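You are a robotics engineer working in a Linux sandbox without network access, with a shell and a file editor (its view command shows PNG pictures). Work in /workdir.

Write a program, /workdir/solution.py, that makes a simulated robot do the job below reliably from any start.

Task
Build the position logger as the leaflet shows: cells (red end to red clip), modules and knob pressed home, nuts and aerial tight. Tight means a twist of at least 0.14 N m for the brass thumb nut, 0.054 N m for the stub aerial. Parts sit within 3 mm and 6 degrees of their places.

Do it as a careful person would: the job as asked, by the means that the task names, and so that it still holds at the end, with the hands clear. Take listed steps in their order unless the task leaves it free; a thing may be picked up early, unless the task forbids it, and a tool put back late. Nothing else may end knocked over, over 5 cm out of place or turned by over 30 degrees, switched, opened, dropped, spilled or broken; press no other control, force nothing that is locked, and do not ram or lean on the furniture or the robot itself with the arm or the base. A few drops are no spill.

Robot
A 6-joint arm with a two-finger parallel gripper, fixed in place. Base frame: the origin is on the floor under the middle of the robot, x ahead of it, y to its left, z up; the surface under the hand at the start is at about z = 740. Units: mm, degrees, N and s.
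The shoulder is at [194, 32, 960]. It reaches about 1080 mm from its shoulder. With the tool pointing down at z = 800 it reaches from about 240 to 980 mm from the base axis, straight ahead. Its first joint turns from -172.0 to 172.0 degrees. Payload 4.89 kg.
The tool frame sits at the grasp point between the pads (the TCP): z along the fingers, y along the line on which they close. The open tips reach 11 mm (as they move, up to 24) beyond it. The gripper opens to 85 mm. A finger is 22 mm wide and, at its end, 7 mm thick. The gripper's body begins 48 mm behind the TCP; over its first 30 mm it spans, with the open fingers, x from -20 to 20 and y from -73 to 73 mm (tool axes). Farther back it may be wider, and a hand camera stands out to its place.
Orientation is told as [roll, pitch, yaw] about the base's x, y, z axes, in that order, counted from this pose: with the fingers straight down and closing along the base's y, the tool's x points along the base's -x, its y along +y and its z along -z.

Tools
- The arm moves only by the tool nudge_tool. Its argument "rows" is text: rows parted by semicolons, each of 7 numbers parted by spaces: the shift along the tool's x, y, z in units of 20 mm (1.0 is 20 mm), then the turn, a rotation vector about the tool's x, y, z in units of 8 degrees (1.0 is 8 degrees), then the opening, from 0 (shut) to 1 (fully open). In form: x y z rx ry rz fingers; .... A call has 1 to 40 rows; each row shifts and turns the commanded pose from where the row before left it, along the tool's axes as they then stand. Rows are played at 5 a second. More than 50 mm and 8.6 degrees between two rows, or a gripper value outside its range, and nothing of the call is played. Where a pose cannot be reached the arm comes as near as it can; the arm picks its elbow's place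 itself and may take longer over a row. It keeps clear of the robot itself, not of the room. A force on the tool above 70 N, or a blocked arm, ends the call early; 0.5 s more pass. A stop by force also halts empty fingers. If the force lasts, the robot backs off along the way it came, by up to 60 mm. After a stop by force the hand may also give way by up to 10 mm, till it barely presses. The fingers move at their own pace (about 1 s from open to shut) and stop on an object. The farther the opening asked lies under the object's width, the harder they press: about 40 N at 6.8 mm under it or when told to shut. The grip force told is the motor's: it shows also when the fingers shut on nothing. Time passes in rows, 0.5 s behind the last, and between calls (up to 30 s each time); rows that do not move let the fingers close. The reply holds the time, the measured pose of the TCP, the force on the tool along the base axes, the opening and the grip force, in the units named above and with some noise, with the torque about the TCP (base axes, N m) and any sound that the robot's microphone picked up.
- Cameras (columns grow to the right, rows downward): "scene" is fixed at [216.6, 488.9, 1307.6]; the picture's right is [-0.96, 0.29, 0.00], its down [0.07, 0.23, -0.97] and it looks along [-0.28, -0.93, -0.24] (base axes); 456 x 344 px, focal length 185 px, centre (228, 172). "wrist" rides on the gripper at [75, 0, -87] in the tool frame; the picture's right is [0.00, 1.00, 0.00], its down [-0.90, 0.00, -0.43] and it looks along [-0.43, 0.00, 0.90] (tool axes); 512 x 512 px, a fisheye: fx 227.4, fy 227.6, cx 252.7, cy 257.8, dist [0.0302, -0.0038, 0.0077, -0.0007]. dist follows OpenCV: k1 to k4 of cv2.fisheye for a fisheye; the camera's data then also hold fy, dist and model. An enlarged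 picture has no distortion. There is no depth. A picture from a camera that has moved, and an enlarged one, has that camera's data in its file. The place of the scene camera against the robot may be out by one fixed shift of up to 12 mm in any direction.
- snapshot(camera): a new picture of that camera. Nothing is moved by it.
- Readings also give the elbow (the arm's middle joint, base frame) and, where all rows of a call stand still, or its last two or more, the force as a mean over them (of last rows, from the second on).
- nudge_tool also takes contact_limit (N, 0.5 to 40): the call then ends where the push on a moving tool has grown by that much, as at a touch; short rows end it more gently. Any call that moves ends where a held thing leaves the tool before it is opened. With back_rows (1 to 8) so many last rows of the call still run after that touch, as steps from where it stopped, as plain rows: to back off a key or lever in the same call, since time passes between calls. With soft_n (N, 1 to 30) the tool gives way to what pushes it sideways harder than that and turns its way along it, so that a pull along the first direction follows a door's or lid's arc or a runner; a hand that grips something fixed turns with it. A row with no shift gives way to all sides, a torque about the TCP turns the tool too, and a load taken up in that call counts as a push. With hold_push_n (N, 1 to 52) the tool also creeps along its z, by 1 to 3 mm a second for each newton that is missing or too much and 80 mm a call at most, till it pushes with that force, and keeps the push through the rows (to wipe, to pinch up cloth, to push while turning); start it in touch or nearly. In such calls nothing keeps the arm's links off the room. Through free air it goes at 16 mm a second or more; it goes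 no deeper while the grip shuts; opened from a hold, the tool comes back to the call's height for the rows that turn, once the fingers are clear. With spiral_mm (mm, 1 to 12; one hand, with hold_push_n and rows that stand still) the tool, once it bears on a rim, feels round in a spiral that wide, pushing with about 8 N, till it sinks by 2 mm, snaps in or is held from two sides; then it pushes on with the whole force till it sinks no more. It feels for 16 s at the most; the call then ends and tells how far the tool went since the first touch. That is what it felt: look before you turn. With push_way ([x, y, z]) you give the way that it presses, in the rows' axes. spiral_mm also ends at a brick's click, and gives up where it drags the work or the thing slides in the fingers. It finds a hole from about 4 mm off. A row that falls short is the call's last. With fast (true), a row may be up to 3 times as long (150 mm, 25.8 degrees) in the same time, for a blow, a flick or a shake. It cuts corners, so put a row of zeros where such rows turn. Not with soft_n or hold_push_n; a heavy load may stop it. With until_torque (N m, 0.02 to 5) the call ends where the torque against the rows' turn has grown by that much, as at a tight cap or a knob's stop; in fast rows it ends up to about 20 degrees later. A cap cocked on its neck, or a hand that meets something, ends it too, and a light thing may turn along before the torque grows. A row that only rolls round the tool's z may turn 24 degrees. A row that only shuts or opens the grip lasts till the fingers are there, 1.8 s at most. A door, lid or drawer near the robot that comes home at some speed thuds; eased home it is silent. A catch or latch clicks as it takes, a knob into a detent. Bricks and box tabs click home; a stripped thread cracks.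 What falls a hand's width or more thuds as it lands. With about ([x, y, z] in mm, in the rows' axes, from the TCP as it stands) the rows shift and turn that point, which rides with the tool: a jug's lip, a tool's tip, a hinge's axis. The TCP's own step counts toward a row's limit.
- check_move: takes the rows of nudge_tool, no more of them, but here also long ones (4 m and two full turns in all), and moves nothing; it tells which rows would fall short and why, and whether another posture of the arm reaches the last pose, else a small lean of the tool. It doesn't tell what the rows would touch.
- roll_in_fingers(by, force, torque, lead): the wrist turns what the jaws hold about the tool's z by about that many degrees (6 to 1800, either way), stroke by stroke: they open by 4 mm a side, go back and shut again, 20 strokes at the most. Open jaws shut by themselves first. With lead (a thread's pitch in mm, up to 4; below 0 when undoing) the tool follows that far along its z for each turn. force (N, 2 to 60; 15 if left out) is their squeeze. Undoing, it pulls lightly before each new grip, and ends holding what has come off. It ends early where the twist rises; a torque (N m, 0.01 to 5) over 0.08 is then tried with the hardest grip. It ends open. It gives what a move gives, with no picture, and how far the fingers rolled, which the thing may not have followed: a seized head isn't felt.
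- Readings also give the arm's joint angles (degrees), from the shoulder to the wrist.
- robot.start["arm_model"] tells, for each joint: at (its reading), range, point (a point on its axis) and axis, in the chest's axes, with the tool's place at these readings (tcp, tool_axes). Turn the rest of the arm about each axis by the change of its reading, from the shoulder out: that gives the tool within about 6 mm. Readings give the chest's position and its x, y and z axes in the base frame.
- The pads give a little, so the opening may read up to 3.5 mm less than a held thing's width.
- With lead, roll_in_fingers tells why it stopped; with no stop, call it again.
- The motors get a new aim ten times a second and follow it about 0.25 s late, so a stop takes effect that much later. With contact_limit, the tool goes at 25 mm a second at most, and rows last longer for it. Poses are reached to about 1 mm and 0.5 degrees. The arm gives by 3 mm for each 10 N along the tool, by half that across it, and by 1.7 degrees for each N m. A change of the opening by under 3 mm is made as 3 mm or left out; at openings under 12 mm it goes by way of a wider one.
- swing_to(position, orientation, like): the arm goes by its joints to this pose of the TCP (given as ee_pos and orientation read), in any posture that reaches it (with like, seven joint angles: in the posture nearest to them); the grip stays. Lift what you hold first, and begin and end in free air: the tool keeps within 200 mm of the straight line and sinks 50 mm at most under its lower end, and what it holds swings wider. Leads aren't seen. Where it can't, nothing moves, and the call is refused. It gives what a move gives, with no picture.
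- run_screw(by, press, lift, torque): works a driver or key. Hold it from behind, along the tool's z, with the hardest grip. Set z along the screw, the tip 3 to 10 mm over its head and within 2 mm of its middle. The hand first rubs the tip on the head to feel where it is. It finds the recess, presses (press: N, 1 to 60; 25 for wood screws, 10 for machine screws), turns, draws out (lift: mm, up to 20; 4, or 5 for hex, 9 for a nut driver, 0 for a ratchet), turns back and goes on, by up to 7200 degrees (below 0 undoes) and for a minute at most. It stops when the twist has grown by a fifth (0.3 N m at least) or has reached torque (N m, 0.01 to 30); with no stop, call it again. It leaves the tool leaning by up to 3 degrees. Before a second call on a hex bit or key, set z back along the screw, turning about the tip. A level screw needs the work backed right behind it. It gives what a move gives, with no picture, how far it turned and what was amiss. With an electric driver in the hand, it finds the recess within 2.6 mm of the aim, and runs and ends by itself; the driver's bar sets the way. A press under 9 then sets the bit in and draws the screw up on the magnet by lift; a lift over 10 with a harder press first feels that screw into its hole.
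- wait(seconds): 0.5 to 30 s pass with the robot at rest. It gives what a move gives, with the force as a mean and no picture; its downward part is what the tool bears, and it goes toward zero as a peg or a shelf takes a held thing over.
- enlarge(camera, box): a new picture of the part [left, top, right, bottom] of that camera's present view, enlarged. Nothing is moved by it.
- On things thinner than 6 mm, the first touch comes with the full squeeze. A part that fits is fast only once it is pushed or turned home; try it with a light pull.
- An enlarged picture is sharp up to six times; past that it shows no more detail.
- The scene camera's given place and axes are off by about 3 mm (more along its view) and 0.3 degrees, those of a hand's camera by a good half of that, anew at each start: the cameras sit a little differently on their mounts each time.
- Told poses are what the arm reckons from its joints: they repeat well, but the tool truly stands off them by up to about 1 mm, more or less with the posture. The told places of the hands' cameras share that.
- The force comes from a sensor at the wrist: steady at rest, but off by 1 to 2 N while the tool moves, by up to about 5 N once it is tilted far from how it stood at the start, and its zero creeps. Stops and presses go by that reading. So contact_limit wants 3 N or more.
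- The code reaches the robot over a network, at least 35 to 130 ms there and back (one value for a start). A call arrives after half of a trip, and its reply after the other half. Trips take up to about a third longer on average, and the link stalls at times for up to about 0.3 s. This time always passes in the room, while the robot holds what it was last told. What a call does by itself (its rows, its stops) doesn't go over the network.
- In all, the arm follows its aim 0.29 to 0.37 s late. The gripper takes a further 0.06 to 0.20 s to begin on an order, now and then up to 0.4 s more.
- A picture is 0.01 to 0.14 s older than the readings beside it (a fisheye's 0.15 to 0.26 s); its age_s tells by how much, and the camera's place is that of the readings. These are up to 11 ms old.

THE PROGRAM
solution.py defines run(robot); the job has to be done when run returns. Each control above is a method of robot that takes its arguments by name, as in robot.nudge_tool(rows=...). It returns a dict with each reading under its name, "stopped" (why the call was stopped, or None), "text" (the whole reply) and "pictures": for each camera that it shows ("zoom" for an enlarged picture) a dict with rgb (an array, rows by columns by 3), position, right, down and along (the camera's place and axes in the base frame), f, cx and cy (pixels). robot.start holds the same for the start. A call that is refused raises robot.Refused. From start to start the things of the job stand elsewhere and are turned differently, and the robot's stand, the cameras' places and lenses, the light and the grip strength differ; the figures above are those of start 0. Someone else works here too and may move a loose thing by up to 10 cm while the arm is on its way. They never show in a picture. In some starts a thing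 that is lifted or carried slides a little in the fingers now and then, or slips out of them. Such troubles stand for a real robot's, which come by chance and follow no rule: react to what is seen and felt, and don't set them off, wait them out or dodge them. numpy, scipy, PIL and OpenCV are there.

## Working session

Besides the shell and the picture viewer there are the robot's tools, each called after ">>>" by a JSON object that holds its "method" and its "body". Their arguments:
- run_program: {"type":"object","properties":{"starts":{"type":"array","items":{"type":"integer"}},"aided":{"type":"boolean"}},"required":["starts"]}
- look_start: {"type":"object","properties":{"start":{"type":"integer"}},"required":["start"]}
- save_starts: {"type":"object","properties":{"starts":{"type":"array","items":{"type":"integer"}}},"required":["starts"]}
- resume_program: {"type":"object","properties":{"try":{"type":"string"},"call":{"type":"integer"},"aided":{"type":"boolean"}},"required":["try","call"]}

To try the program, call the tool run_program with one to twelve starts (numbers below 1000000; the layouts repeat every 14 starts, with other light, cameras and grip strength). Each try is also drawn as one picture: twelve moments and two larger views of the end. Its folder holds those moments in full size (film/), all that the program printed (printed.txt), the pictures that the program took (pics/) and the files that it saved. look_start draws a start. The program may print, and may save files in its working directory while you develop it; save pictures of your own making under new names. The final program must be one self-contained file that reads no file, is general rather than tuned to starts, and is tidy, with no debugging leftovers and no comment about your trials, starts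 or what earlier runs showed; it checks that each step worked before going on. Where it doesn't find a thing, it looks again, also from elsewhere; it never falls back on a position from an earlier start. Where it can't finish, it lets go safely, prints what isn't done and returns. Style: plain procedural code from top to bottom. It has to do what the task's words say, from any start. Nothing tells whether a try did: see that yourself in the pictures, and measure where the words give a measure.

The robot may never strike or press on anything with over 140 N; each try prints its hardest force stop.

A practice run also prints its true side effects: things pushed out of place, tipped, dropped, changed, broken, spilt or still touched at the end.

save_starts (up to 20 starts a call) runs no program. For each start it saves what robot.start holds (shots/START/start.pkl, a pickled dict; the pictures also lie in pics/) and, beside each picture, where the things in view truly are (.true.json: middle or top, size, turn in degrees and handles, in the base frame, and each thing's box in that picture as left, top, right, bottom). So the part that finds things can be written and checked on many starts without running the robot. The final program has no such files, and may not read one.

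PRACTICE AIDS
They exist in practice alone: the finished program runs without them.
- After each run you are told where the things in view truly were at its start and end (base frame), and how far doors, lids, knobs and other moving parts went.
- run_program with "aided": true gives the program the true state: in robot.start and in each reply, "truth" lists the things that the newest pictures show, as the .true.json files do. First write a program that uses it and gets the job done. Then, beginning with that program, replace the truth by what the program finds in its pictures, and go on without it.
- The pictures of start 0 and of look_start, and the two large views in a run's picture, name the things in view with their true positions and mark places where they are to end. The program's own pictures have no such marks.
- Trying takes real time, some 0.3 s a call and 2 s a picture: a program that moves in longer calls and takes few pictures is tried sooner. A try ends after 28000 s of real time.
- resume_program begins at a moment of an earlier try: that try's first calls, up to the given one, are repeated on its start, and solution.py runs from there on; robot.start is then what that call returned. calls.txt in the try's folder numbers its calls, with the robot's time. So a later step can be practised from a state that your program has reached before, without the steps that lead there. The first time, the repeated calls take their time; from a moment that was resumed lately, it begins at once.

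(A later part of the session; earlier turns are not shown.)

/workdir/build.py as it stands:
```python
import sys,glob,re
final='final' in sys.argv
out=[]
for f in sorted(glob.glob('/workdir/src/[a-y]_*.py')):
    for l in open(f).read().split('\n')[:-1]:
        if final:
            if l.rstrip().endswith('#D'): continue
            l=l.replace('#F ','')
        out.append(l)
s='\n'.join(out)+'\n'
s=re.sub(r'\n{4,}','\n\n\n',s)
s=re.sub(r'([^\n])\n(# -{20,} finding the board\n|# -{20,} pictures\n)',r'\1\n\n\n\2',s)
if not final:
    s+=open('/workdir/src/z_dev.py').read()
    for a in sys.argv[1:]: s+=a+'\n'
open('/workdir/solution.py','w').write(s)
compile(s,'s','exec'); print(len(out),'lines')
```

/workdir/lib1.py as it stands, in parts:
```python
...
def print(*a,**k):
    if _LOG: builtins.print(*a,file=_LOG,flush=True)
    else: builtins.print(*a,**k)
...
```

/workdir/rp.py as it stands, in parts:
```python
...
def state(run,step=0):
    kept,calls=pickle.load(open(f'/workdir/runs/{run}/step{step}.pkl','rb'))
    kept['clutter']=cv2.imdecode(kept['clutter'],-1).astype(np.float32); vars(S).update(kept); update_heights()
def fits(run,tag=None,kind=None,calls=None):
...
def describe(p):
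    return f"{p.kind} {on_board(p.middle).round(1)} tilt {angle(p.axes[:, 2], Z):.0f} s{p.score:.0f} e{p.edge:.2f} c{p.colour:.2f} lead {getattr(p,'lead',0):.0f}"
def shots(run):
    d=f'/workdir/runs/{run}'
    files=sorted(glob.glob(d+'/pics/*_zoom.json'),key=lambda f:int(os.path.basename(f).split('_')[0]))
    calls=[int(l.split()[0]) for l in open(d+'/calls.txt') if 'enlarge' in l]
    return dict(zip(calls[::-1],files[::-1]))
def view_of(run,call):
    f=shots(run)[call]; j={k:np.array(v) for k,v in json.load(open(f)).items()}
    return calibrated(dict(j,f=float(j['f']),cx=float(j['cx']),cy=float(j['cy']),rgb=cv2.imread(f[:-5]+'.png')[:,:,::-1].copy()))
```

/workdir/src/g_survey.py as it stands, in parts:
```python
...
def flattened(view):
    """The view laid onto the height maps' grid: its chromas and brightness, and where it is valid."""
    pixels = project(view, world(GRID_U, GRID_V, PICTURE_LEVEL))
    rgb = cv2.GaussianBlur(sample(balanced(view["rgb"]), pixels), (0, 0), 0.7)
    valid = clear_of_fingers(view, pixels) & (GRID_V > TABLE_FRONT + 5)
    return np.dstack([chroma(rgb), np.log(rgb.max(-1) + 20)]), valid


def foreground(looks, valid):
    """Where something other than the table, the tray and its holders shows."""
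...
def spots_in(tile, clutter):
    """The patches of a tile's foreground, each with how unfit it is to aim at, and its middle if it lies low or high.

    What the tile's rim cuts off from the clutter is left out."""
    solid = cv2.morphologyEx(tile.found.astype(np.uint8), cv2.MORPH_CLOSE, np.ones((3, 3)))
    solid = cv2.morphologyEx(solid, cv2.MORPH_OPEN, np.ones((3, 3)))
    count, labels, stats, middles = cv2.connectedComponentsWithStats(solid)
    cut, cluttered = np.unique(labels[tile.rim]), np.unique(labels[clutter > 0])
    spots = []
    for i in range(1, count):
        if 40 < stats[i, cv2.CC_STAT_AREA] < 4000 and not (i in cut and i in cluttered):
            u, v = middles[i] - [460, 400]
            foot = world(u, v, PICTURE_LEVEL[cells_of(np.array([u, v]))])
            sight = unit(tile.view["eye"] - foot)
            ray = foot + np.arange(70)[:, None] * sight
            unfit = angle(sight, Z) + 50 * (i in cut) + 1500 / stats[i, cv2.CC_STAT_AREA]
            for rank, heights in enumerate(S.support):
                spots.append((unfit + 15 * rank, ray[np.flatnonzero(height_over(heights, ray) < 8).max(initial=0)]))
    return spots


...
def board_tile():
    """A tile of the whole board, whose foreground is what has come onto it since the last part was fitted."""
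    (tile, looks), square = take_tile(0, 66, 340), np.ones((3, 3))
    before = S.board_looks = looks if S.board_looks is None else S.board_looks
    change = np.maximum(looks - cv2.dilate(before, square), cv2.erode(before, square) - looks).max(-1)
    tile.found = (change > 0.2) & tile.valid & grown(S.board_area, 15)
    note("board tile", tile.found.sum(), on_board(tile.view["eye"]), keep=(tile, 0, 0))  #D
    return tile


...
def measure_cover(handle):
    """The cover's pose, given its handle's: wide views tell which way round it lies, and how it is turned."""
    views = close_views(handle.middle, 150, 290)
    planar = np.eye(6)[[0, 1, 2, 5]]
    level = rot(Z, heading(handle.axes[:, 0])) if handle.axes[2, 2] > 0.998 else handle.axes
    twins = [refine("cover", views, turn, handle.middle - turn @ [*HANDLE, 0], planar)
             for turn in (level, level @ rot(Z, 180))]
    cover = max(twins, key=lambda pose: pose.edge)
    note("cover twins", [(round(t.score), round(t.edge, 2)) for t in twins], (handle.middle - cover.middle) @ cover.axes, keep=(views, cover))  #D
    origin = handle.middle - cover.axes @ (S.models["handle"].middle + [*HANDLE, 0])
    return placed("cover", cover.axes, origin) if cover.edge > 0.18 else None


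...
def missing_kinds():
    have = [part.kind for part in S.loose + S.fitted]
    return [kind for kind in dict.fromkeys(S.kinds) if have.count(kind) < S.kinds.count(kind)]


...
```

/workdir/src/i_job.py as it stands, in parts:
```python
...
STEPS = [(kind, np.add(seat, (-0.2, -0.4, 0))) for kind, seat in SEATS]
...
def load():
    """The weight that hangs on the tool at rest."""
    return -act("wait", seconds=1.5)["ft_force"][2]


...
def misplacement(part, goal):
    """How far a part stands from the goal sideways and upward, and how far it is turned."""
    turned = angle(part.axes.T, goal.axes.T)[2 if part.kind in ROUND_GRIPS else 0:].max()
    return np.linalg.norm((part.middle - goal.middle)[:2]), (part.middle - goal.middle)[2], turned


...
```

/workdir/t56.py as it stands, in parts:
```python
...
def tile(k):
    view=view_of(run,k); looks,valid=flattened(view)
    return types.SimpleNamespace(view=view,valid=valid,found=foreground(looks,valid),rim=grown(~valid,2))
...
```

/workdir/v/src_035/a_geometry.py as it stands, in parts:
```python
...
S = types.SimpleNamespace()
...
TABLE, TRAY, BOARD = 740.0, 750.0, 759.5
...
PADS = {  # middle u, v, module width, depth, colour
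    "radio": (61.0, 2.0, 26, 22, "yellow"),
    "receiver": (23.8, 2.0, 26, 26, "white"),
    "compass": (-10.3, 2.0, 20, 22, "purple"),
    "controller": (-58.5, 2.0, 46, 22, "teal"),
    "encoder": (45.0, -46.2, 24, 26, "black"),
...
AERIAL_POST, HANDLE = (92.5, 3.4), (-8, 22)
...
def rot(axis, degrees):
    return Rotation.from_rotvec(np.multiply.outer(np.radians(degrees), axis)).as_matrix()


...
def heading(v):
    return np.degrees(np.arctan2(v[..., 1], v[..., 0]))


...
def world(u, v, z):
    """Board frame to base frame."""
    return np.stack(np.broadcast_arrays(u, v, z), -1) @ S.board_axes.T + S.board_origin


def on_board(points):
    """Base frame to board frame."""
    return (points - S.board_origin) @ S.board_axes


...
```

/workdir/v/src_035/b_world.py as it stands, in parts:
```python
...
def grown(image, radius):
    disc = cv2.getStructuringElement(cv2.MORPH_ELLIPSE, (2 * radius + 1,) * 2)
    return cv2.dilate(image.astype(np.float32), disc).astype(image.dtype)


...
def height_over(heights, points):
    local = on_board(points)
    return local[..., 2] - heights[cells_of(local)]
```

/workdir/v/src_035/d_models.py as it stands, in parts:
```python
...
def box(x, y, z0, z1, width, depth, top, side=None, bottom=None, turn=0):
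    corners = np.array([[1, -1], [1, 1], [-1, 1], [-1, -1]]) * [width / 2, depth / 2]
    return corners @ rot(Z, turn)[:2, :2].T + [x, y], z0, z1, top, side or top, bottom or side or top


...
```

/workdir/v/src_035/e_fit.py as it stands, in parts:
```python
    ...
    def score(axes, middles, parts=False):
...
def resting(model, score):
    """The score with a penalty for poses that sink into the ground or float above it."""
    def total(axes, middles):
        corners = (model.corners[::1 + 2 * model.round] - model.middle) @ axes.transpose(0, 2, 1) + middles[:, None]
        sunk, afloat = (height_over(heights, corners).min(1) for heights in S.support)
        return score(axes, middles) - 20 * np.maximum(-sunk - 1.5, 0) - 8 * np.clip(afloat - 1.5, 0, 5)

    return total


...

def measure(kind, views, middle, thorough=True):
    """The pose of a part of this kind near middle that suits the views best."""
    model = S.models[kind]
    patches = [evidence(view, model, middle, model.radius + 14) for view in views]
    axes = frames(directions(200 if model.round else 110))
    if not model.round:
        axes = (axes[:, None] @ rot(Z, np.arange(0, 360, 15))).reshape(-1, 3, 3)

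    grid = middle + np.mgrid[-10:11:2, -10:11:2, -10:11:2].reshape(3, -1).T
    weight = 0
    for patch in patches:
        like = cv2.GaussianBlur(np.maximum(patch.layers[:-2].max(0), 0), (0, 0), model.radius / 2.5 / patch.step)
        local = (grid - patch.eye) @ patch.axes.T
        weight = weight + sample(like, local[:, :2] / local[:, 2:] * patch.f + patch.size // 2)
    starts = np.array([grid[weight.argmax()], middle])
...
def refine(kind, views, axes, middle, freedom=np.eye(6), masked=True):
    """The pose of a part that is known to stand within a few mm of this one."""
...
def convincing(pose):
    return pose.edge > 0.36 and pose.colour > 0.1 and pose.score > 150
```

```bash
cd /workdir; cat ed.py; python - <<'E'
def sub(f,a,b):
    s=open(f).read(); assert s.count(a)==1,(f,a,s.count(a)); open(f,'w').write(s.replace(a,b))
sub('src/e_fit.py','''    """The score with a penalty for poses that sink into the ground or float above it."""
''','''    """The score with a penalty for poses that sink into the ground or float above it.

    A printed pad with its socket looks like a module on its face, but such a module would lie inside the socket."""
''')
sub('src/e_fit.py','''        return score(axes, middles) - 20 * np.maximum(-sunk - 1.5, 0) - 8 * np.clip(afloat - 1.5, 0, 5)
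''','''        buried = (axes[:, 2, 2] < -0.9) & (height_over(S.support[1], middles) < 0) & (not model.round)
        return score(axes, middles) - 20 * np.maximum(-sunk - 1.5, 0) - 8 * np.clip(afloat - 1.5, 0, 5) - 2000 * buried
''')
sub('src/e_fit.py','''    return pose.edge > 0.36 and pose.colour > 0.1 and pose.score > 150''',
'''    return pose.edge > 0.36 and pose.colour > (0.1 if pose.edge < 0.5 else -0.2) and pose.score > 150''')
sub('src/g_survey.py','''    What the tile's rim cuts off from the clutter is left out."""
''','''    What the tile's rim cuts off from the clutter is left out. The handle of a fallen cover may stand higher still."""
    levels = [*S.support] + [S.support[0] + 18, S.support[0] + 36] * (missing_kinds() == ["cover"])
''')
sub('src/g_survey.py','enumerate(S.support):','enumerate(levels):')
sub('src/g_survey.py','''    """A tile of the whole board, whose foreground is what has come onto it since the last part was fitted."""
''','''    """A tile of the whole board, whose foreground is what has come onto it since the last part was fitted.

    Of a change so wide that only the cover can make it, the black handle alone is kept."""
''')
sub('src/g_survey.py','''    change = np.maximum(looks - cv2.dilate(before, square), cv2.erode(before, square) - looks).max(-1)
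    tile.found = (change > 0.2) & tile.valid & grown(S.board_area, 15)
''','''    changed = np.maximum(looks - cv2.dilate(before, square), cv2.erode(before, square) - looks).max(-1) > 0.2
    tile.found = changed & tile.valid & grown(S.board_area, 15)
    if tile.found.sum() > 4000:
        tile.found = changed & tile.valid & grown(S.board_area, 60) & (looks[..., 2] < 4.1)
''')
sub('src/g_survey.py','''    planar = np.eye(6)[[0, 1, 2, 5]]
    level = rot(Z, heading(handle.axes[:, 0])) if handle.axes[2, 2] > 0.998 else handle.axes
    twins = [refine("cover", views, turn, handle.middle - turn @ [*HANDLE, 0], planar)
             for turn in (level, level @ rot(Z, 180))]
''','''    level = handle.axes[2, 2] > 0.998
    axes = rot(Z, heading(handle.axes[:, 0])) if level else handle.axes
    freedom = np.eye(6)[[0, 1, 2, 5]] if level else np.eye(6)
    twins = [refine("cover", views, turn, handle.middle - turn @ [*HANDLE, 0], freedom)
             for turn in (axes, axes @ rot(Z, 180))]
''')
E
cat > t57.py <<'E'
from rp import *
import sys
if sys.argv[1]=='a':
  for run,step,calls in (('037_start227',7,(1039,1135)),('037_start222',7,(1029,1038,1058,1126))):
    for f in fits(run,'identify',calls=calls):
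        state(run,step)
        for th in (False,True):
            p=measure('screen',f.views,f.pose.middle if th else f.pose.middle+3*Z,th); print(run,f.call,th,describe(p),convincing(p),flush=True)
else:
  for run,after in (('037_start213',1800),('037_start229',1812)):
    state(run,13); S.loose=[p for p in S.loose if p.kind!='cover']
    calls0=pickle.load(open(f'runs/{run}/step13.pkl','rb'))[1]
    seq=[min(k for k in shots(run) if k>calls0),after]
    def take_tile(u,v,d):
        view=view_of(run,seq.pop(0)); looks,valid=flattened(view)
        return types.SimpleNamespace(view=view,valid=valid,found=foreground(looks,valid),rim=grown(~valid,2)),looks
    S.board_looks=None; board_tile(); t=board_tile()
    print(run,missing_kinds(),t.found.sum(),[(round(u),on_board(m).round().tolist()) for u,m in sorted(spots_in(t,S.clutter*0),key=lambda s:s[0])])
E
(timeout 200 python t57.py a > /tmp/a.txt 2>&1 & timeout 200 python t57.py b; wait; cat /tmp/a.txt); grep -h STEP runs/037_start208/out.txt | tail -1; for f in runs/02*/out.txt runs/03[0-3]*/out.txt; do echo $f $(grep -a "STEP 19" $f); done | awk 'NF>2' | tail -12
```

```text
def sub(f,a,b,n=1):
    f='/workdir/src/'+f; s=open(f).read(); assert s.count(a)>=1,(f,a); assert n!=1 or s.count(a)==1,(f,a,s.count(a)); open(f,'w').write(s.replace(a,b))
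def between(f,a,b,new):
    f='/workdir/src/'+f; s=open(f).read(); i=s.index(a); j=s.index(b,i) if b else len(s); open(f,'w').write(s[:i]+new+s[j:])
037_start227 1039 False screen [ -9.3 -48.2 764.6] tilt 174 s-1185 e0.34 c0.99 lead -1185 False
037_start227 1039 True screen [ -9.4 -48.2 764.4] tilt 175 s-1183 e0.34 c0.99 lead 38 False
037_start227 1135 False screen [ -9.5 -48.4 764.5] tilt 175 s-1189 e0.34 c0.99 lead -1189 False
037_start227 1135 True screen [ -9.4 -47.9 755.5] tilt 2 s174 e0.31 c0.34 lead 1379 False
037_start222 1029 False screen [ -9.4 -47.9 760.9] tilt 174 s-1351 e0.39 c0.75 lead -1351 False
037_start222 1029 True screen [ -9.6 -48.3 763.9] tilt 175 s-1432 e0.31 c0.71 lead 16 False
037_start222 1038 False screen [ -9.8 -48.2 763.6] tilt 174 s-1451 e0.30 c0.73 lead -1451 False
037_start222 1038 True screen [ -7.7 -47.8 756.5] tilt 7 s-71 e0.27 c0.11 lead 1383 False
037_start222 1058 False screen [ -9.6 -48.5 764.4] tilt 173 s-1547 e0.27 c0.65 lead -1547 False
037_start222 1058 True screen [  1.6 -48.5 769.2] tilt 49 s296 e0.44 c-0.13 lead 1843 False
037_start222 1126 False screen [  1.3 -51.  772.4] tilt 50 s754 e0.64 c0.03 lead 754 True
037_start222 1126 True screen [  1.3 -50.9 772.2] tilt 50 s757 e0.64 c0.05 lead 464 True
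2085 3481s STEP 19 knob real 4771 
runs/025_start102/out.txt 1351 2915s STEP 19 knob real 4952
runs/025_start103/out.txt 1417 3033s STEP 19 knob real 5174
runs/025_start104/out.txt 1203 2776s STEP 19 knob real 4855
runs/025_start106/out.txt 1419 2943s STEP 19 knob real 4953
runs/025_start108/out.txt 1299 2862s STEP 19 knob real 4952
runs/025_start111/out.txt 1475 3136s STEP 19 knob real 5068
runs/031_start101/out.txt 1397 2589s STEP 19 knob real 4046
runs/031_start105/out.txt 1355 2536s STEP 19 knob real 4161
runs/031_start107/out.txt 1497 2555s STEP 19 knob real 4066
runs/031_start109/out.txt 1357 2566s STEP 19 knob real 4450
runs/031_start112/out.txt 1501 2738s STEP 19 knob real 4330
runs/031_start113/out.txt 1429 2814s STEP 19 knob real 4200
Traceback (most recent call last):
  File "/workdir/t57.py", line 17, in <module>
    S.board_looks=None; board_tile(); t=board_tile()
                        ~~~~~~~~~~^^
  File "/workdir/src/g_survey.py", line 117, in board_tile
    (tile, looks), square = take_tile(0, 66, 340), np.ones((3, 3))
                            ~~~~~~~~~^^^^^^^^^^^^
  File "/workdir/src/g_survey.py", line 108, in take_tile
    view = calibrated(look(world(u, v, TRAY), distance, S.board[3] + 90, 12, 0.472 * distance, 25))
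                      ~~~~^^^^^^^^^^^^^^^^^^^^^^^^^^^^^^^^^^^^^^^^^^^^^^^^^^^^^^^^^^^^^^^^^^^^^^^^
  File "/workdir/src/f_arm.py", line 292, in look
    travel(points[best], axes[best], FULL_OPENING)
    ~~~~~~^^^^^^^^^^^^^^^^^^^^^^^^^^^^^^^^^^^^^^^^
  File "/workdir/src/f_arm.py", line 221, in travel
    poses = route(point, axes, opening, bulge)
  File "/workdir/src/f_arm.py", line 183, in route
    rows = int(max(length / travel_step(), turn / 8)) + 1
                            ~~~~~~~~~~~^^
  File "/workdir/src/f_arm.py", line 203, in travel_step
    return 30 if S.held else 44
                 ^^^^^^
AttributeError: 'types.SimpleNamespace' object has no attribute 'held'
```

```bash
cd /workdir; python - <<'E'
from ed import *
sub('e_fit.py','''    """The score with a penalty for poses that sink into the ground or float above it.

    A printed pad with its socket looks like a module on its face, but such a module would lie inside the socket."""
''','''    """The score with a penalty for poses that sink into the ground or float above it."""
''')
sub('e_fit.py','''        buried = (axes[:, 2, 2] < -0.9) & (height_over(S.support[1], middles) < 0) & (not model.round)
''','')
sub('e_fit.py',' - 2000 * buried','')
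sub('e_fit.py','''def measure(kind, views''','''def discount_print(patch, kind):
    """A module's printed pad looks much like the module, so the colour of the pad counts for nothing there."""
    u, v, width, depth, colour = PADS[kind]
    corners = (world(*box(u, v, 0, 0, width + 6, depth + 6, colour)[0].T, BOARD) - patch.eye) @ patch.axes.T
    outline = corners[:, :2] / np.maximum(corners[:, 2:], 1) * patch.f + patch.size // 2
    pad = cv2.fillConvexPoly(np.zeros((patch.size, patch.size), np.uint8), outline.astype(np.int32), 1) > 0
    for layer, mix in zip(patch.layers, S.models[kind].paints):
        if colour in mix:
            layer[pad] = np.minimum(layer[pad], 0)


def measure(kind, views''')
sub('e_fit.py','''model.radius + 14) for view in views]
''','''model.radius + 14) for view in views]
    for patch in patches * (kind in PADS):
        discount_print(patch, kind)
''')
E
cat > t57.py <<'E'
from rp import *
import sys
if sys.argv[1]=='a':
  for run,step,calls in (('037_start227',7,(1039,1135,1264)),('037_start222',7,(1029,1038,1058,1126))):
    for f in fits(run,'identify',calls=calls):
        state(run,step)
        for th in (False,True):
            p=measure('screen',f.views,world(-8,-42,767) if f.call!=1126 else f.pose.middle,th); print(run,f.call,th,describe(p),convincing(p),flush=True)
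else:
  for run,after in (('037_start213',1800),('037_start229',1812)):
    state(run,13); S.loose=[p for p in S.loose if p.kind!='cover']
    calls0=pickle.load(open(f'runs/{run}/step13.pkl','rb'))[1]
    seq=[min(k for k in shots(run) if k>calls0),after]
    def tt(u,v,d):
        view=view_of(run,seq.pop(0)); looks,valid=flattened(view)
        return types.SimpleNamespace(view=view,valid=valid,found=foreground(looks,valid),rim=grown(~valid,2)),looks
    board_tile.__globals__['take_tile']=tt
    S.board_looks=None; board_tile(); t=board_tile()
    print(run,missing_kinds(),t.found.sum(),[(round(u),on_board(m).round().tolist()) for u,m in sorted(spots_in(t,S.clutter*0),key=lambda s:s[0])])
  # modules that stand in their seats must still be recognised
  for f in fits('037_start208','seated',kind=' '.join(PADS)):
    k=f.pose.kind; state('037_start208',[s[0] for s in STEPS].index(k)); p=measure(k,f.views,f.pose.middle+2,False); print(describe(p),convincing(p),np.round(misplacement(p,f.pose),1),flush=True)
E
(timeout 200 python t57.py a > /tmp/a.txt 2>&1 & timeout 200 python t57.py b; wait; cat /tmp/a.txt)
```

```text
037_start213 ['cover'] 988 [(8, [-9.0, 26.0, 767.0]), (23, [-9.0, 26.0, 767.0]), (38, [-8.0, 24.0, 785.0]), (53, [-8.0, 22.0, 803.0]), (99, [-166.0, 11.0, 757.0]), (114, [-159.0, 10.0, 770.0]), (129, [-157.0, 10.0, 775.0]), (144, [-147.0, 9.0, 794.0])]
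037_start229 ['cover'] 1384 [(22, [-126.0, -6.0, 758.0]), (37, [-122.0, -6.0, 767.0]), (52, [-119.0, -6.0, 775.0]), (67, [-108.0, -6.0, 803.0])]
radio [ 61.4   1.6 766.6] tilt 2 s681 e0.62 c0.51 lead 681 True [0.  0.1 0.6]
receiver [ 23.7   1.7 767.7] tilt 2 s873 e0.59 c0.72 lead 1148 True [0.1 0.1 0.3]
compass [-11.    1.8 766.1] tilt 1 s475 e0.63 c0.25 lead 475 True [0.1 0.1 0.5]
controller [-59.4   1.9 766.8] tilt 1 s734 e0.56 c0.24 lead 734 True [ 0.1 -0.   0.3]
encoder [ 44.8 -44.8 778.4] tilt 1 s479 e0.51 c0.13 lead 479 True [ 0.  -0.   0.5]
screen [ -8.  -46.1 766. ] tilt 0 s1429 e0.67 c0.80 lead 1429 True [0.1 0.  0.3]
charger [-57.4 -46.8 767.3] tilt 2 s405 e0.55 c0.13 lead 405 True [ 0.1 -0.1  0.5]
037_start227 1039 False screen [ -8.  -46.2 773. ] tilt 65 s679 e0.57 c0.42 lead 679 True
037_start227 1039 True screen [ -8.  -46.2 773. ] tilt 65 s679 e0.57 c0.42 lead 175 True
037_start227 1135 False screen [ -7.9 -46.2 772.7] tilt 65 s700 e0.58 c0.41 lead 700 True
037_start227 1135 True screen [ -7.9 -46.2 772.7] tilt 65 s697 e0.58 c0.41 lead 189 True
037_start227 1264 False screen [ -7.9 -46.4 773.1] tilt 65 s727 e0.59 c0.43 lead 727 True
037_start227 1264 True screen [ -7.9 -46.4 773.1] tilt 65 s726 e0.59 c0.43 lead 207 True
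037_start222 1029 False screen [ -9.5 -41.9 772.8] tilt 65 s531 e0.57 c-0.05 lead 531 True
037_start222 1029 True screen [ -9.4 -41.9 772.8] tilt 65 s528 e0.57 c-0.05 lead 293 True
037_start222 1038 False screen [ -9.5 -41.7 772.6] tilt 65 s524 e0.55 c0.14 lead 524 True
037_start222 1038 True screen [ -9.5 -41.7 772.6] tilt 65 s525 e0.55 c0.13 lead 198 True
037_start222 1058 False screen [  1.6 -51.  772.2] tilt 50 s706 e0.62 c-0.01 lead 706 True
037_start222 1058 True screen [  1.5 -51.  772.2] tilt 50 s703 e0.62 c-0.01 lead 500 True
037_start222 1126 False screen [  1.3 -51.  772.3] tilt 50 s674 e0.64 c-0.18 lead 674 True
037_start222 1126 True screen [  1.2 -51.  772.2] tilt 50 s674 e0.64 c-0.17 lead 413 True
```

```bash
cd /workdir; sed -i 's/(0.1 if pose.edge < 0.5 else -0.2)/(0.1 if pose.edge < 0.5 else -0.3)/' src/e_fit.py; grep -a identify runs/0[23]*/out.txt | python -c "
import sys,re
seen=set()
for l in sys.stdin:
    m=re.search(r'\] (\w+) \[(.*)\] tilt (\d+) s(-?\d+) e(-?[\d.]+) c(-?[\d.]+)',l)
    if m and float(m[5])>=0.5 and -0.45<float(m[6])<=0.1 and int(m[4])>150:
        key=(l.split('/')[1],m[1])
        if key not in seen: seen.add(key); print(key,m[2],m[3],m[4],m[5],m[6])
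"; python build.py final && python undefined.py; grep -n -E "note\(|#D|dev_|DEV|state\(" solution.py; awk 'length>120' solution.py; cp solution.py v/solution_038.py; cp -r src v/src_038
```

```text
('031_start110', 'cell')  -70.9 -116.5  758.6 89 512 0.62 0.07
('037_start222', 'screen')   1.2 -51.  772.2 50 761 0.64 0.04
1735 lines
undefined []
unused ['run']
S never set set() S never read set()
689:    with np.errstate(invalid="ignore"):
```

>>> {"method": "run_program", "body": {"starts": [230,231,232,233]}}

```text
start 230: the program ran to its end; ended at 2664 s after 1429 calls; force stops 0; side effects: none; picture: runs/038_start230/film.png
truly, at the start (base frame, mm): white pillar middle [354.0, -428.0, 762.0], turned 56.0 degrees; white pillar middle [457.0, -405.0, 762.0], turned 39.0 degrees; white pillar middle [447.0, -454.0, 762.0], turned 127.0 degrees; white pillar middle [673.0, -522.0, 752.0], turned -25.0 degrees; clear cover middle [495.0, -195.0, 774.0], turned 0.0 degrees; yellow lithium cell middle [434.0, -340.0, 759.0], turned -90.0 degrees; yellow lithium cell middle [353.0, -254.0, 759.0], turned -114.0 degrees; controller module middle [623.0, -707.0, 758.0], turned 106.0 degrees; compass module middle [623.0, -602.0, 757.0], turned 158.0 degrees; receiver module middle [365.0, -634.0, 758.0], turned 99.0 degrees; radio module middle [576.0, -641.0, 757.0], turned -85.0 degrees; charger module middle [317.0, -580.0, 747.0], turned 138.0 degrees; screen module middle [544.0, -740.0, 747.0], turned 3.0 degrees; encoder module middle [483.0, -742.0, 756.0], turned -44.0 degrees; brass thumb nut middle [349.0, -391.0, 757.0], turned 155.0 degrees; brass thumb nut middle [331.0, -338.0, 750.0], turned 100.0 degrees
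truly, at the end (base frame, mm): white pillar middle [491.0, -314.0, 772.0], turned 116.0 degrees; white pillar middle [490.0, -504.0, 772.0], turned -130.0 degrees; white pillar middle [609.0, -504.0, 772.0], turned 1.0 degrees; clear cover middle [550.0, -409.0, 796.0], turned -90.0 degrees; yellow lithium cell middle [596.0, -368.0, 771.0], turned -90.0 degrees; yellow lithium cell middle [596.0, -452.0, 771.0], turned -90.0 degrees; controller module middle [552.0, -351.0, 767.0], turned -90.0 degrees; compass module middle [552.0, -400.0, 766.0], turned -90.0 degrees; receiver module middle [552.0, -434.0, 768.0], turned -90.0 degrees; radio module middle [552.0, -471.0, 767.0], turned -90.0 degrees; charger module middle [504.0, -352.0, 767.0], turned -90.0 degrees; screen module middle [504.0, -401.0, 767.0], turned -91.0 degrees; encoder module middle [504.0, -455.0, 779.0], turned -90.0 degrees; brass thumb nut middle [610.0, -505.0, 793.0], turned -174.0 degrees; brass thumb nut middle [490.0, -314.0, 793.0], turned 117.0 degrees; brass thumb nut middle [490.0, -504.0, 793.0], turned 11.0 degrees
Trying again: the screen did not enter its seat
Trying again: the part left the fingers
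The position logger is built.

start 231: the program ran to its end; ended at 2607 s after 1423 calls; force stops 0; side effects: none; picture: runs/038_start231/film.png
truly, at the start (base frame, mm): white pillar middle [328.0, -505.0, 745.0], turned 90.0 degrees; white pillar middle [418.0, -602.0, 762.0], turned 14.0 degrees; white pillar middle [351.0, -587.0, 762.0], turned 78.0 degrees; white pillar middle [568.0, -665.0, 762.0], turned 24.0 degrees; clear cover middle [495.0, -295.0, 774.0], turned 0.0 degrees; yellow lithium cell middle [434.0, -440.0, 759.0], turned -90.0 degrees; yellow lithium cell middle [388.0, -440.0, 759.0], turned 90.0 degrees; controller module middle [574.0, -797.0, 758.0], turned -2.0 degrees; compass module middle [576.0, -710.0, 757.0], turned 162.0 degrees; receiver module middle [634.0, -654.0, 758.0], turned -58.0 degrees; radio module middle [643.0, -833.0, 747.0], turned -135.0 degrees; charger module middle [507.0, -674.0, 757.0], turned 83.0 degrees; screen module middle [535.0, -755.0, 757.0], turned -90.0 degrees; encoder module middle [444.0, -843.0, 749.0], turned -99.0 degrees; brass thumb nut middle [383.0, -515.0, 757.0], turned -90.0 degrees; brass thumb nut middle [351.0, -427.0, 757.0], turned 98.0 degrees
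truly, at the end (base frame, mm): white pillar middle [489.0, -604.0, 772.0], turned -134.0 degrees; white pillar middle [610.0, -604.0, 772.0], turned 120.0 degrees; white pillar middle [491.0, -414.0, 772.0], turned -159.0 degrees; white pillar middle [611.0, -414.0, 772.0], turned 39.0 degrees; clear cover middle [550.0, -509.0, 796.0], turned -90.0 degrees; yellow lithium cell middle [596.0, -468.0, 771.0], turned -90.0 degrees; yellow lithium cell middle [596.0, -552.0, 771.0], turned -90.0 degrees; controller module middle [552.0, -451.0, 767.0], turned -90.0 degrees; compass module middle [552.0, -499.0, 767.0], turned -90.0 degrees; receiver module middle [552.0, -534.0, 768.0], turned -90.0 degrees; radio module middle [552.0, -571.0, 767.0], turned -90.0 degrees; charger module middle [504.0, -451.0, 767.0], turned -90.0 degrees; screen module middle [504.0, -501.0, 766.0], turned -90.0 degrees; encoder module middle [504.0, -554.0, 779.0], turned -91.0 degrees; brass thumb nut middle [610.0, -415.0, 793.0], turned -51.0 degrees; brass thumb nut middle [489.0, -604.0, 793.0], turned 146.0 degrees
The position logger is built.

start 232: the program ran to its end; ended at 2649 s after 1415 calls; force stops 0; side effects: none; picture: runs/038_start232/film.png
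truly, at the start (base frame, mm): white pillar middle [412.0, -428.0, 762.0], turned 158.0 degrees; white pillar middle [442.0, -450.0, 762.0], turned -96.0 degrees; white pillar middle [433.0, -499.0, 762.0], turned -90.0 degrees; white pillar middle [624.0, -577.0, 762.0], turned 91.0 degrees; clear cover middle [495.0, -195.0, 774.0], turned 0.0 degrees; yellow lithium cell middle [434.0, -340.0, 759.0], turned -90.0 degrees; yellow lithium cell middle [330.0, -367.0, 756.0], turned -166.0 degrees; controller module middle [642.0, -701.0, 758.0], turned 25.0 degrees; compass module middle [495.0, -539.0, 757.0], turned 174.0 degrees; receiver module middle [513.0, -594.0, 758.0], turned 126.0 degrees; radio module middle [464.0, -731.0, 747.0], turned 162.0 degrees; charger module middle [332.0, -549.0, 747.0], turned -157.0 degrees; screen module middle [622.0, -643.0, 757.0], turned -5.0 degrees; encoder module middle [588.0, -694.0, 759.0], turned -26.0 degrees; brass thumb nut middle [333.0, -257.0, 750.0], turned -101.0 degrees; brass thumb nut middle [383.0, -457.0, 757.0], turned -90.0 degrees
truly, at the end (base frame, mm): white pillar middle [610.0, -505.0, 772.0], turned -155.0 degrees; white pillar middle [490.0, -505.0, 772.0], turned -46.0 degrees; white pillar middle [490.0, -315.0, 772.0], turned 136.0 degrees; clear cover middle [550.0, -409.0, 796.0], turned -90.0 degrees; yellow lithium cell middle [596.0, -368.0, 771.0], turned -90.0 degrees; yellow lithium cell middle [595.0, -452.0, 771.0], turned -90.0 degrees; controller module middle [552.0, -352.0, 767.0], turned -90.0 degrees; compass module middle [552.0, -400.0, 766.0], turned -90.0 degrees; receiver module middle [551.0, -434.0, 768.0], turned -90.0 degrees; radio module middle [551.0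, -471.0, 767.0], turned -89.0 degrees; charger module middle [504.0, -352.0, 767.0], turned -90.0 degrees; screen module middle [504.0, -402.0, 766.0], turned -90.0 degrees; encoder module middle [504.0, -455.0, 779.0], turned -90.0 degrees; brass thumb nut middle [490.0, -315.0, 793.0], turned -13.0 degrees; brass thumb nut middle [609.0, -505.0, 793.0], turned -80.0 degrees; brass thumb nut middle [489.0, -505.0, 793.0], turned 40.0 degrees
The position logger is built.

start 233: the program ran to its end; ended at 2601 s after 1363 calls; force stops 0; side effects: none; picture: runs/038_start233/film.png
truly, at the start (base frame, mm): white pillar middle [505.0, -386.0, 762.0], turned -168.0 degrees; white pillar middle [436.0, -424.0, 752.0], turned 69.0 degrees; white pillar middle [519.0, -433.0, 762.0], turned -80.0 degrees; white pillar middle [771.0, -601.0, 752.0], turned -37.0 degrees; clear cover middle [595.0, -195.0, 774.0], turned 0.0 degrees; yellow lithium cell middle [534.0, -340.0, 759.0], turned -90.0 degrees; yellow lithium cell middle [450.0, -316.0, 759.0], turned 55.0 degrees; controller module middle [683.0, -755.0, 748.0], turned -108.0 degrees; compass module middle [416.0, -594.0, 747.0], turned 35.0 degrees; receiver module middle [562.0, -594.0, 758.0], turned -86.0 degrees; radio module middle [763.0, -706.0, 747.0], turned 26.0 degrees; charger module middle [706.0, -611.0, 757.0], turned -44.0 degrees; screen module middle [594.0, -685.0, 757.0], turned 102.0 degrees; encoder module middle [524.0, -667.0, 759.0], turned 93.0 degrees; brass thumb nut middle [430.0, -457.0, 749.0], turned 112.0 degrees; brass thumb nut middle [483.0, -457.0, 757.0], turned -90.0 degrees
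truly, at the end (base frame, mm): white pillar middle [709.0, -504.0, 772.0], turned -107.0 degrees; white pillar middle [589.0, -504.0, 772.0], turned 100.0 degrees; white pillar middle [590.0, -314.0, 772.0], turned -127.0 degrees; clear cover middle [650.0, -410.0, 796.0], turned -90.0 degrees; yellow lithium cell middle [696.0, -368.0, 771.0], turned -90.0 degrees; yellow lithium cell middle [696.0, -452.0, 771.0], turned -90.0 degrees; controller module middle [652.0, -352.0, 767.0], turned -90.0 degrees; compass module middle [652.0, -400.0, 766.0], turned -90.0 degrees; receiver module middle [652.0, -434.0, 768.0], turned -90.0 degrees; radio module middle [652.0, -471.0, 767.0], turned -90.0 degrees; charger module middle [604.0, -352.0, 767.0], turned -89.0 degrees; screen module middle [604.0, -402.0, 766.0], turned -90.0 degrees; encoder module middle [604.0, -455.0, 779.0], turned -90.0 degrees; brass thumb nut middle [590.0, -314.0, 793.0], turned -156.0 degrees; brass thumb nut middle [709.0, -505.0, 793.0], turned -63.0 degrees; brass thumb nut middle [589.0, -504.0, 793.0], turned -92.0 degrees
The position logger is built.
```

```bash
cd /workdir; cmp solution.py v/solution_038.py && echo same; timeout 400 python ends.py 038_start230 038_start231 038_start232 038_start233 2>&1 | grep -v ^board
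```

```text
same
   038_start230 nut 0.8/+0.1/1deg e0.60; nut 0.9/-0.3/1deg e0.58; nut 0.7/-0.1/1deg e0.61; nut 1.0/-0.0/1deg e0.58; aerial 0.9/+0.0/1deg e0.53; knob 0.5/+0.2/1deg e0.59
   038_start231 nut 0.5/+0.1/1deg e0.57; nut 0.4/+0.1/2deg e0.57; nut 0.3/+0.0/0deg e0.57; nut 1.4/+0.1/3deg e0.55; aerial 0.2/-0.4/1deg e0.52; knob 0.7/+0.4/0deg e0.59
   038_start232 nut 0.8/-0.5/1deg e0.54; nut 0.6/-0.2/1deg e0.54; nut 0.4/-0.6/0deg e0.51; nut 1.0/-0.7/1deg e0.49; aerial 0.7/-0.3/1deg e0.49; knob 0.3/-0.1/0deg e0.51
   038_start233 nut 0.5/+0.1/2deg e0.56; nut 0.7/-0.5/2deg e0.49; nut 0.7/-0.3/2deg e0.53; nut 1.0/-0.1/1deg e0.53; aerial 0.5/+0.4/1deg e0.48; knob 0.7/+0.0/1deg e0.51
```

```bash
cd /workdir; cp a.png c.png; python - <<'E'
import cv2, numpy as np
ims=[cv2.imread(f'runs/038_start{s}/film.png') for s in (230,231,232,233)]
print(ims[0].shape)
h=ims[0].shape[0]
ims=[cv2.resize(i[int(h*0.55):],None,fx=900/i.shape[1],fy=900/i.shape[1],interpolation=cv2.INTER_AREA) for i in ims]
c=cv2.imread('c.png'); c=cv2.resize(c,(1800,900))
cv2.imwrite('b.png',np.vstack([np.hstack(ims[:2]),np.hstack(ims[2:]),c]))
E
timeout 200 python ends.py 036_start222 036_start223 036_start224 036_start225 036_start226 036_start228 036_start7310 2>&1 | grep -v ^board; for d in runs/036_start* runs/038_start*; do echo $d: $(sort $d/printed.txt | uniq -c | tr -s ' ' | tr '\n' ';'); done; grep -n -E "open\(|import |print\(" solution.py
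```

```text
(1000, 1280, 3)
   036_start222 nut 0.3/-0.1/2deg e0.52; nut 0.7/+0.0/2deg e0.53; nut 0.8/-0.3/2deg e0.54; nut 0.3/-0.1/0deg e0.51; aerial 0.7/+0.4/1deg e0.50; knob 0.8/+0.3/2deg e0.55
   036_start223 nut 1.0/+0.0/1deg e0.57; nut 0.8/-0.4/2deg e0.57; nut 1.0/-0.4/0deg e0.54; nut 1.0/-0.2/1deg e0.53; aerial 0.7/+0.1/0deg e0.50; knob 0.6/-0.0/1deg e0.55
   036_start224 nut 0.5/-0.0/3deg e0.53; nut 0.4/-0.2/2deg e0.55; nut 0.5/+0.1/0deg e0.55; nut 0.9/+0.2/1deg e0.52; aerial 0.2/+0.3/0deg e0.49; knob 0.5/+0.1/1deg e0.54
   036_start225 nut 0.5/-0.1/2deg e0.54; nut 0.6/-0.1/2deg e0.56; nut 0.7/-0.0/1deg e0.54; nut 1.3/-0.2/1deg e0.49; aerial 0.9/+0.1/1deg e0.50; knob 0.6/+0.1/2deg e0.53
   036_start226 nut 0.8/-0.2/3deg e0.58; nut 0.4/+0.1/1deg e0.57; nut 1.1/+0.1/0deg e0.56; nut 1.1/+0.1/1deg e0.52; aerial 0.6/+0.5/1deg e0.51; knob 1.1/+0.2/1deg e0.54
   036_start228 nut 0.9/+0.1/2deg e0.60; nut 0.5/+0.0/2deg e0.56; nut 1.2/+0.2/2deg e0.58; nut 1.0/-0.0/1deg e0.55; aerial 0.6/-0.0/1deg e0.53; knob 0.4/-0.2/1deg e0.58
   036_start7310 nut 0.6/-0.0/2deg e0.55; nut 0.5/-0.4/2deg e0.54; nut 0.8/-0.0/2deg e0.53; nut 0.9/+0.2/0deg e0.50; aerial 0.3/+0.2/1deg e0.50; knob 1.1/+0.0/1deg e0.53
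runs/036_start222: 1 The position logger is built.;
runs/036_start223: 1 The position logger is built.; 1 Trying again: the part left the fingers;
runs/036_start224: 1 The position logger is built.; 2 Trying again: the fingers did not close on the part;
runs/036_start225: 1 The position logger is built.; 1 Trying again: the arm finds no way there;
runs/036_start226: 1 The position logger is built.; 2 Trying again: the arm finds no way there; 1 Trying again: the encoder did not enter its seat; 1 Trying again: the nut did not enter its seat; 2 Trying again: the part left the fingers;
runs/036_start228: 1 The position logger is built.; 1 Trying again: the fingers did not close on the part; 1 Trying again: the part left the fingers;
runs/036_start229: 1 Not done: nut, nut, nut, nut, aerial, knob; 1 Trying again: stopped in row 8: the arm was blocked (hand on something outside); the commanded pose is now the measured one; 1 Trying again: stopped in row 8: the arm was blocked; the commanded pose is now the measured one; 1 Trying again: the fingers did not close on the part; 2 Trying again: the part has turned in the fingers; 4 Trying again: the part left the fingers; 6 Trying again: the part met something above its seat;
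runs/036_start7310: 1 The position logger is built.; 2 Trying again: the arm finds no way there; 2 Trying again: the part left the fingers;
runs/038_start230: 1 The position logger is built.; 1 Trying again: the part left the fingers; 1 Trying again: the screen did not enter its seat;
runs/038_start231: 1 The position logger is built.;
runs/038_start232: 1 The position logger is built.;
runs/038_start233: 1 The position logger is built.;
1:import re
2:import types
3:from contextlib import suppress
5:import cv2
6:import numpy as np
7:from scipy import ndimage
8:from scipy.optimize import least_squares
9:from scipy.spatial.transform import Rotation
582:def discount_print(patch, kind):
598:        discount_print(patch, kind)
1691:            print(f"Trying again: {trouble}")
1729:        print("Not done:", ", ".join(kind for kind, _ in STEPS[done:]))
1731:        print("The position logger is built.")
```

View /workdir/b.png

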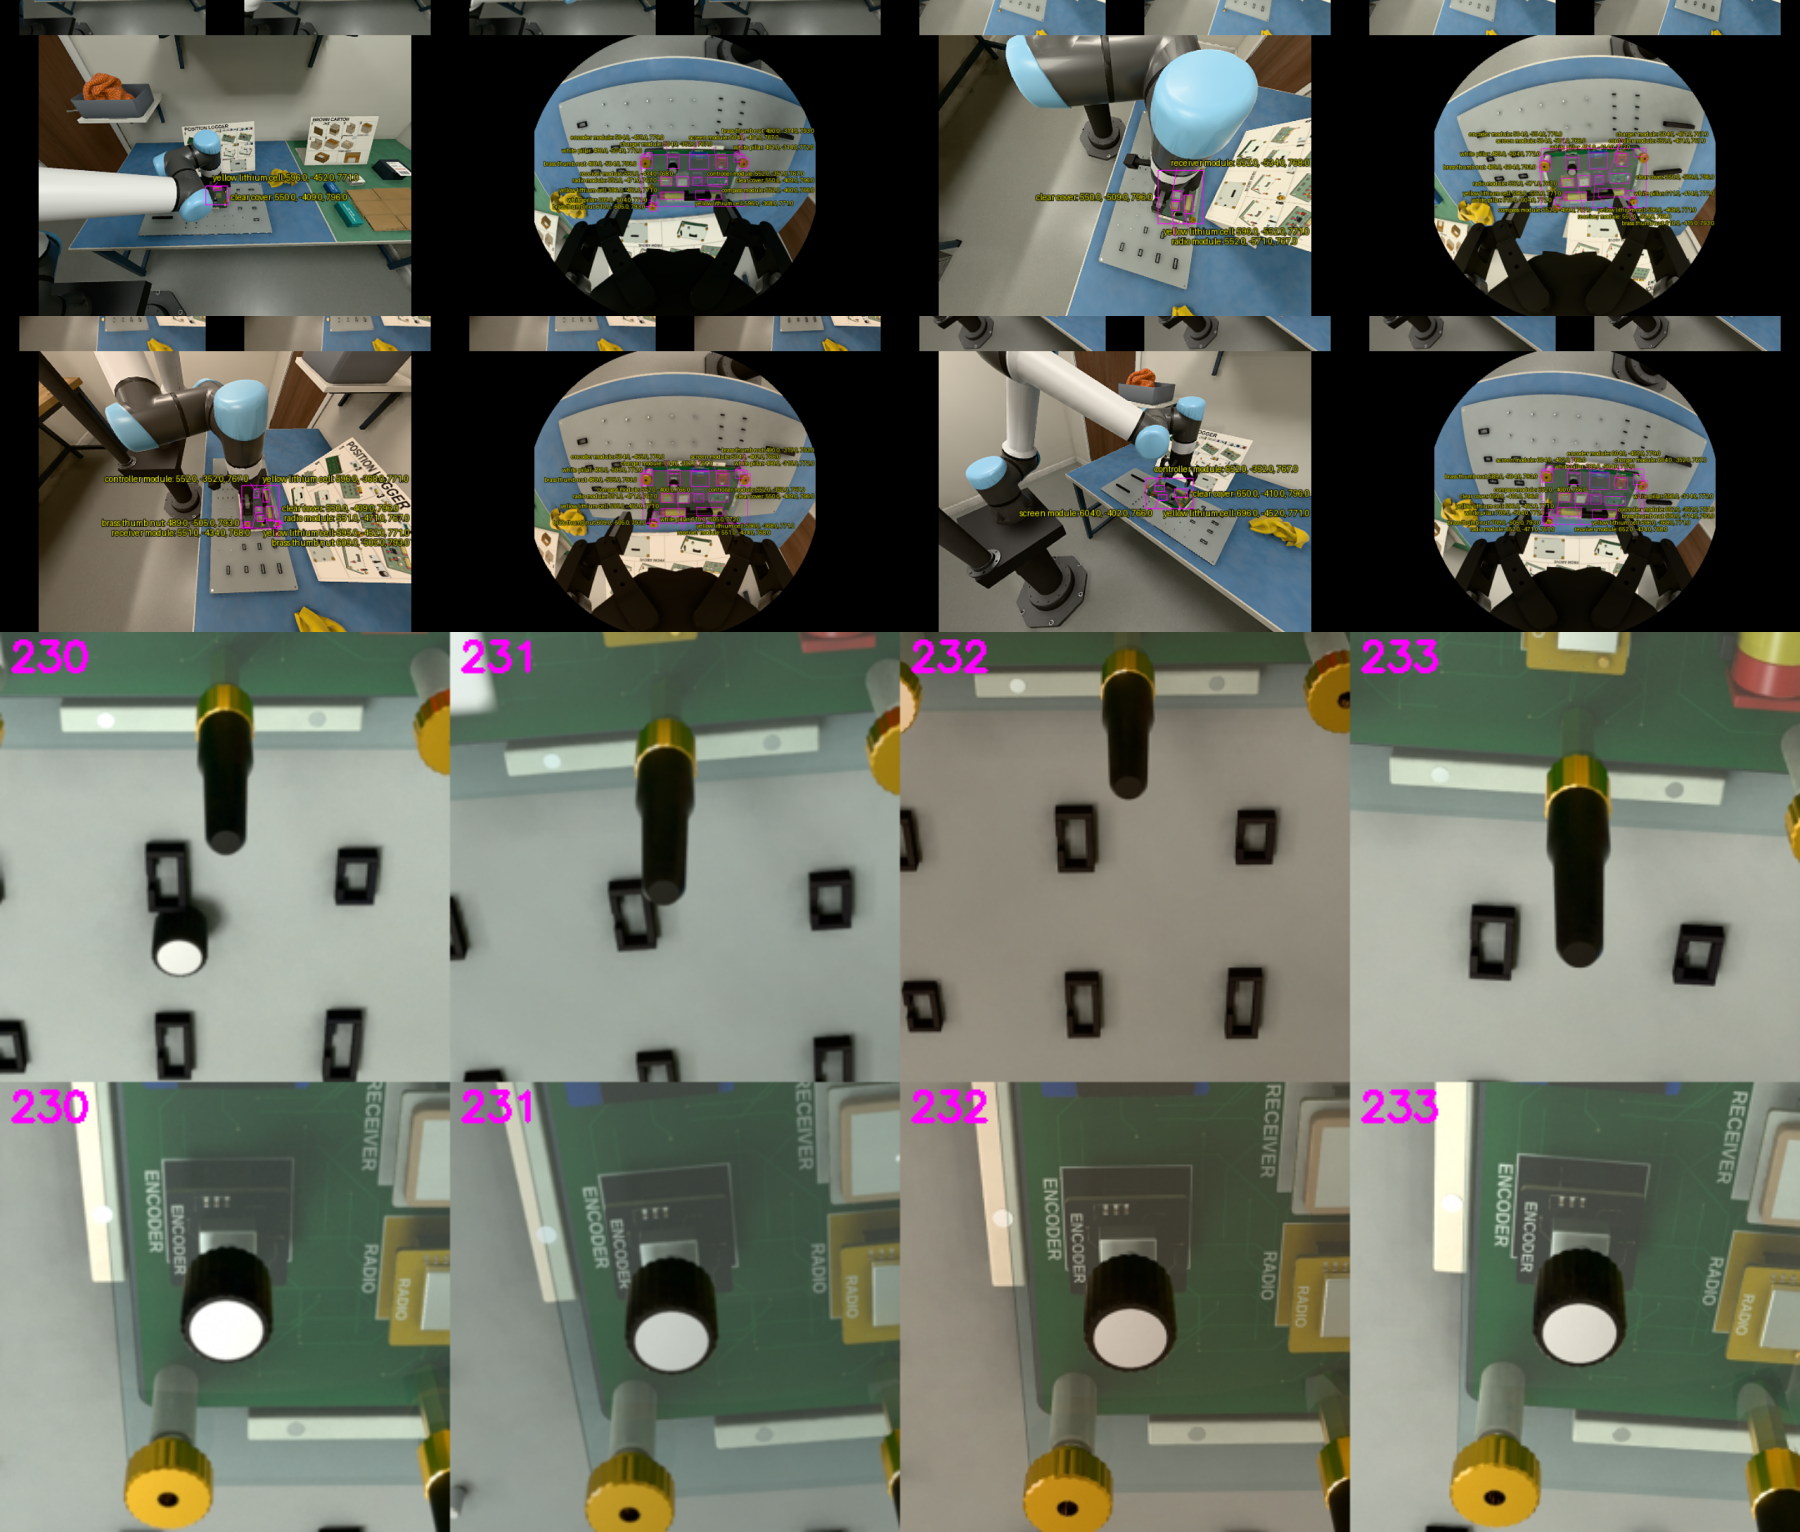

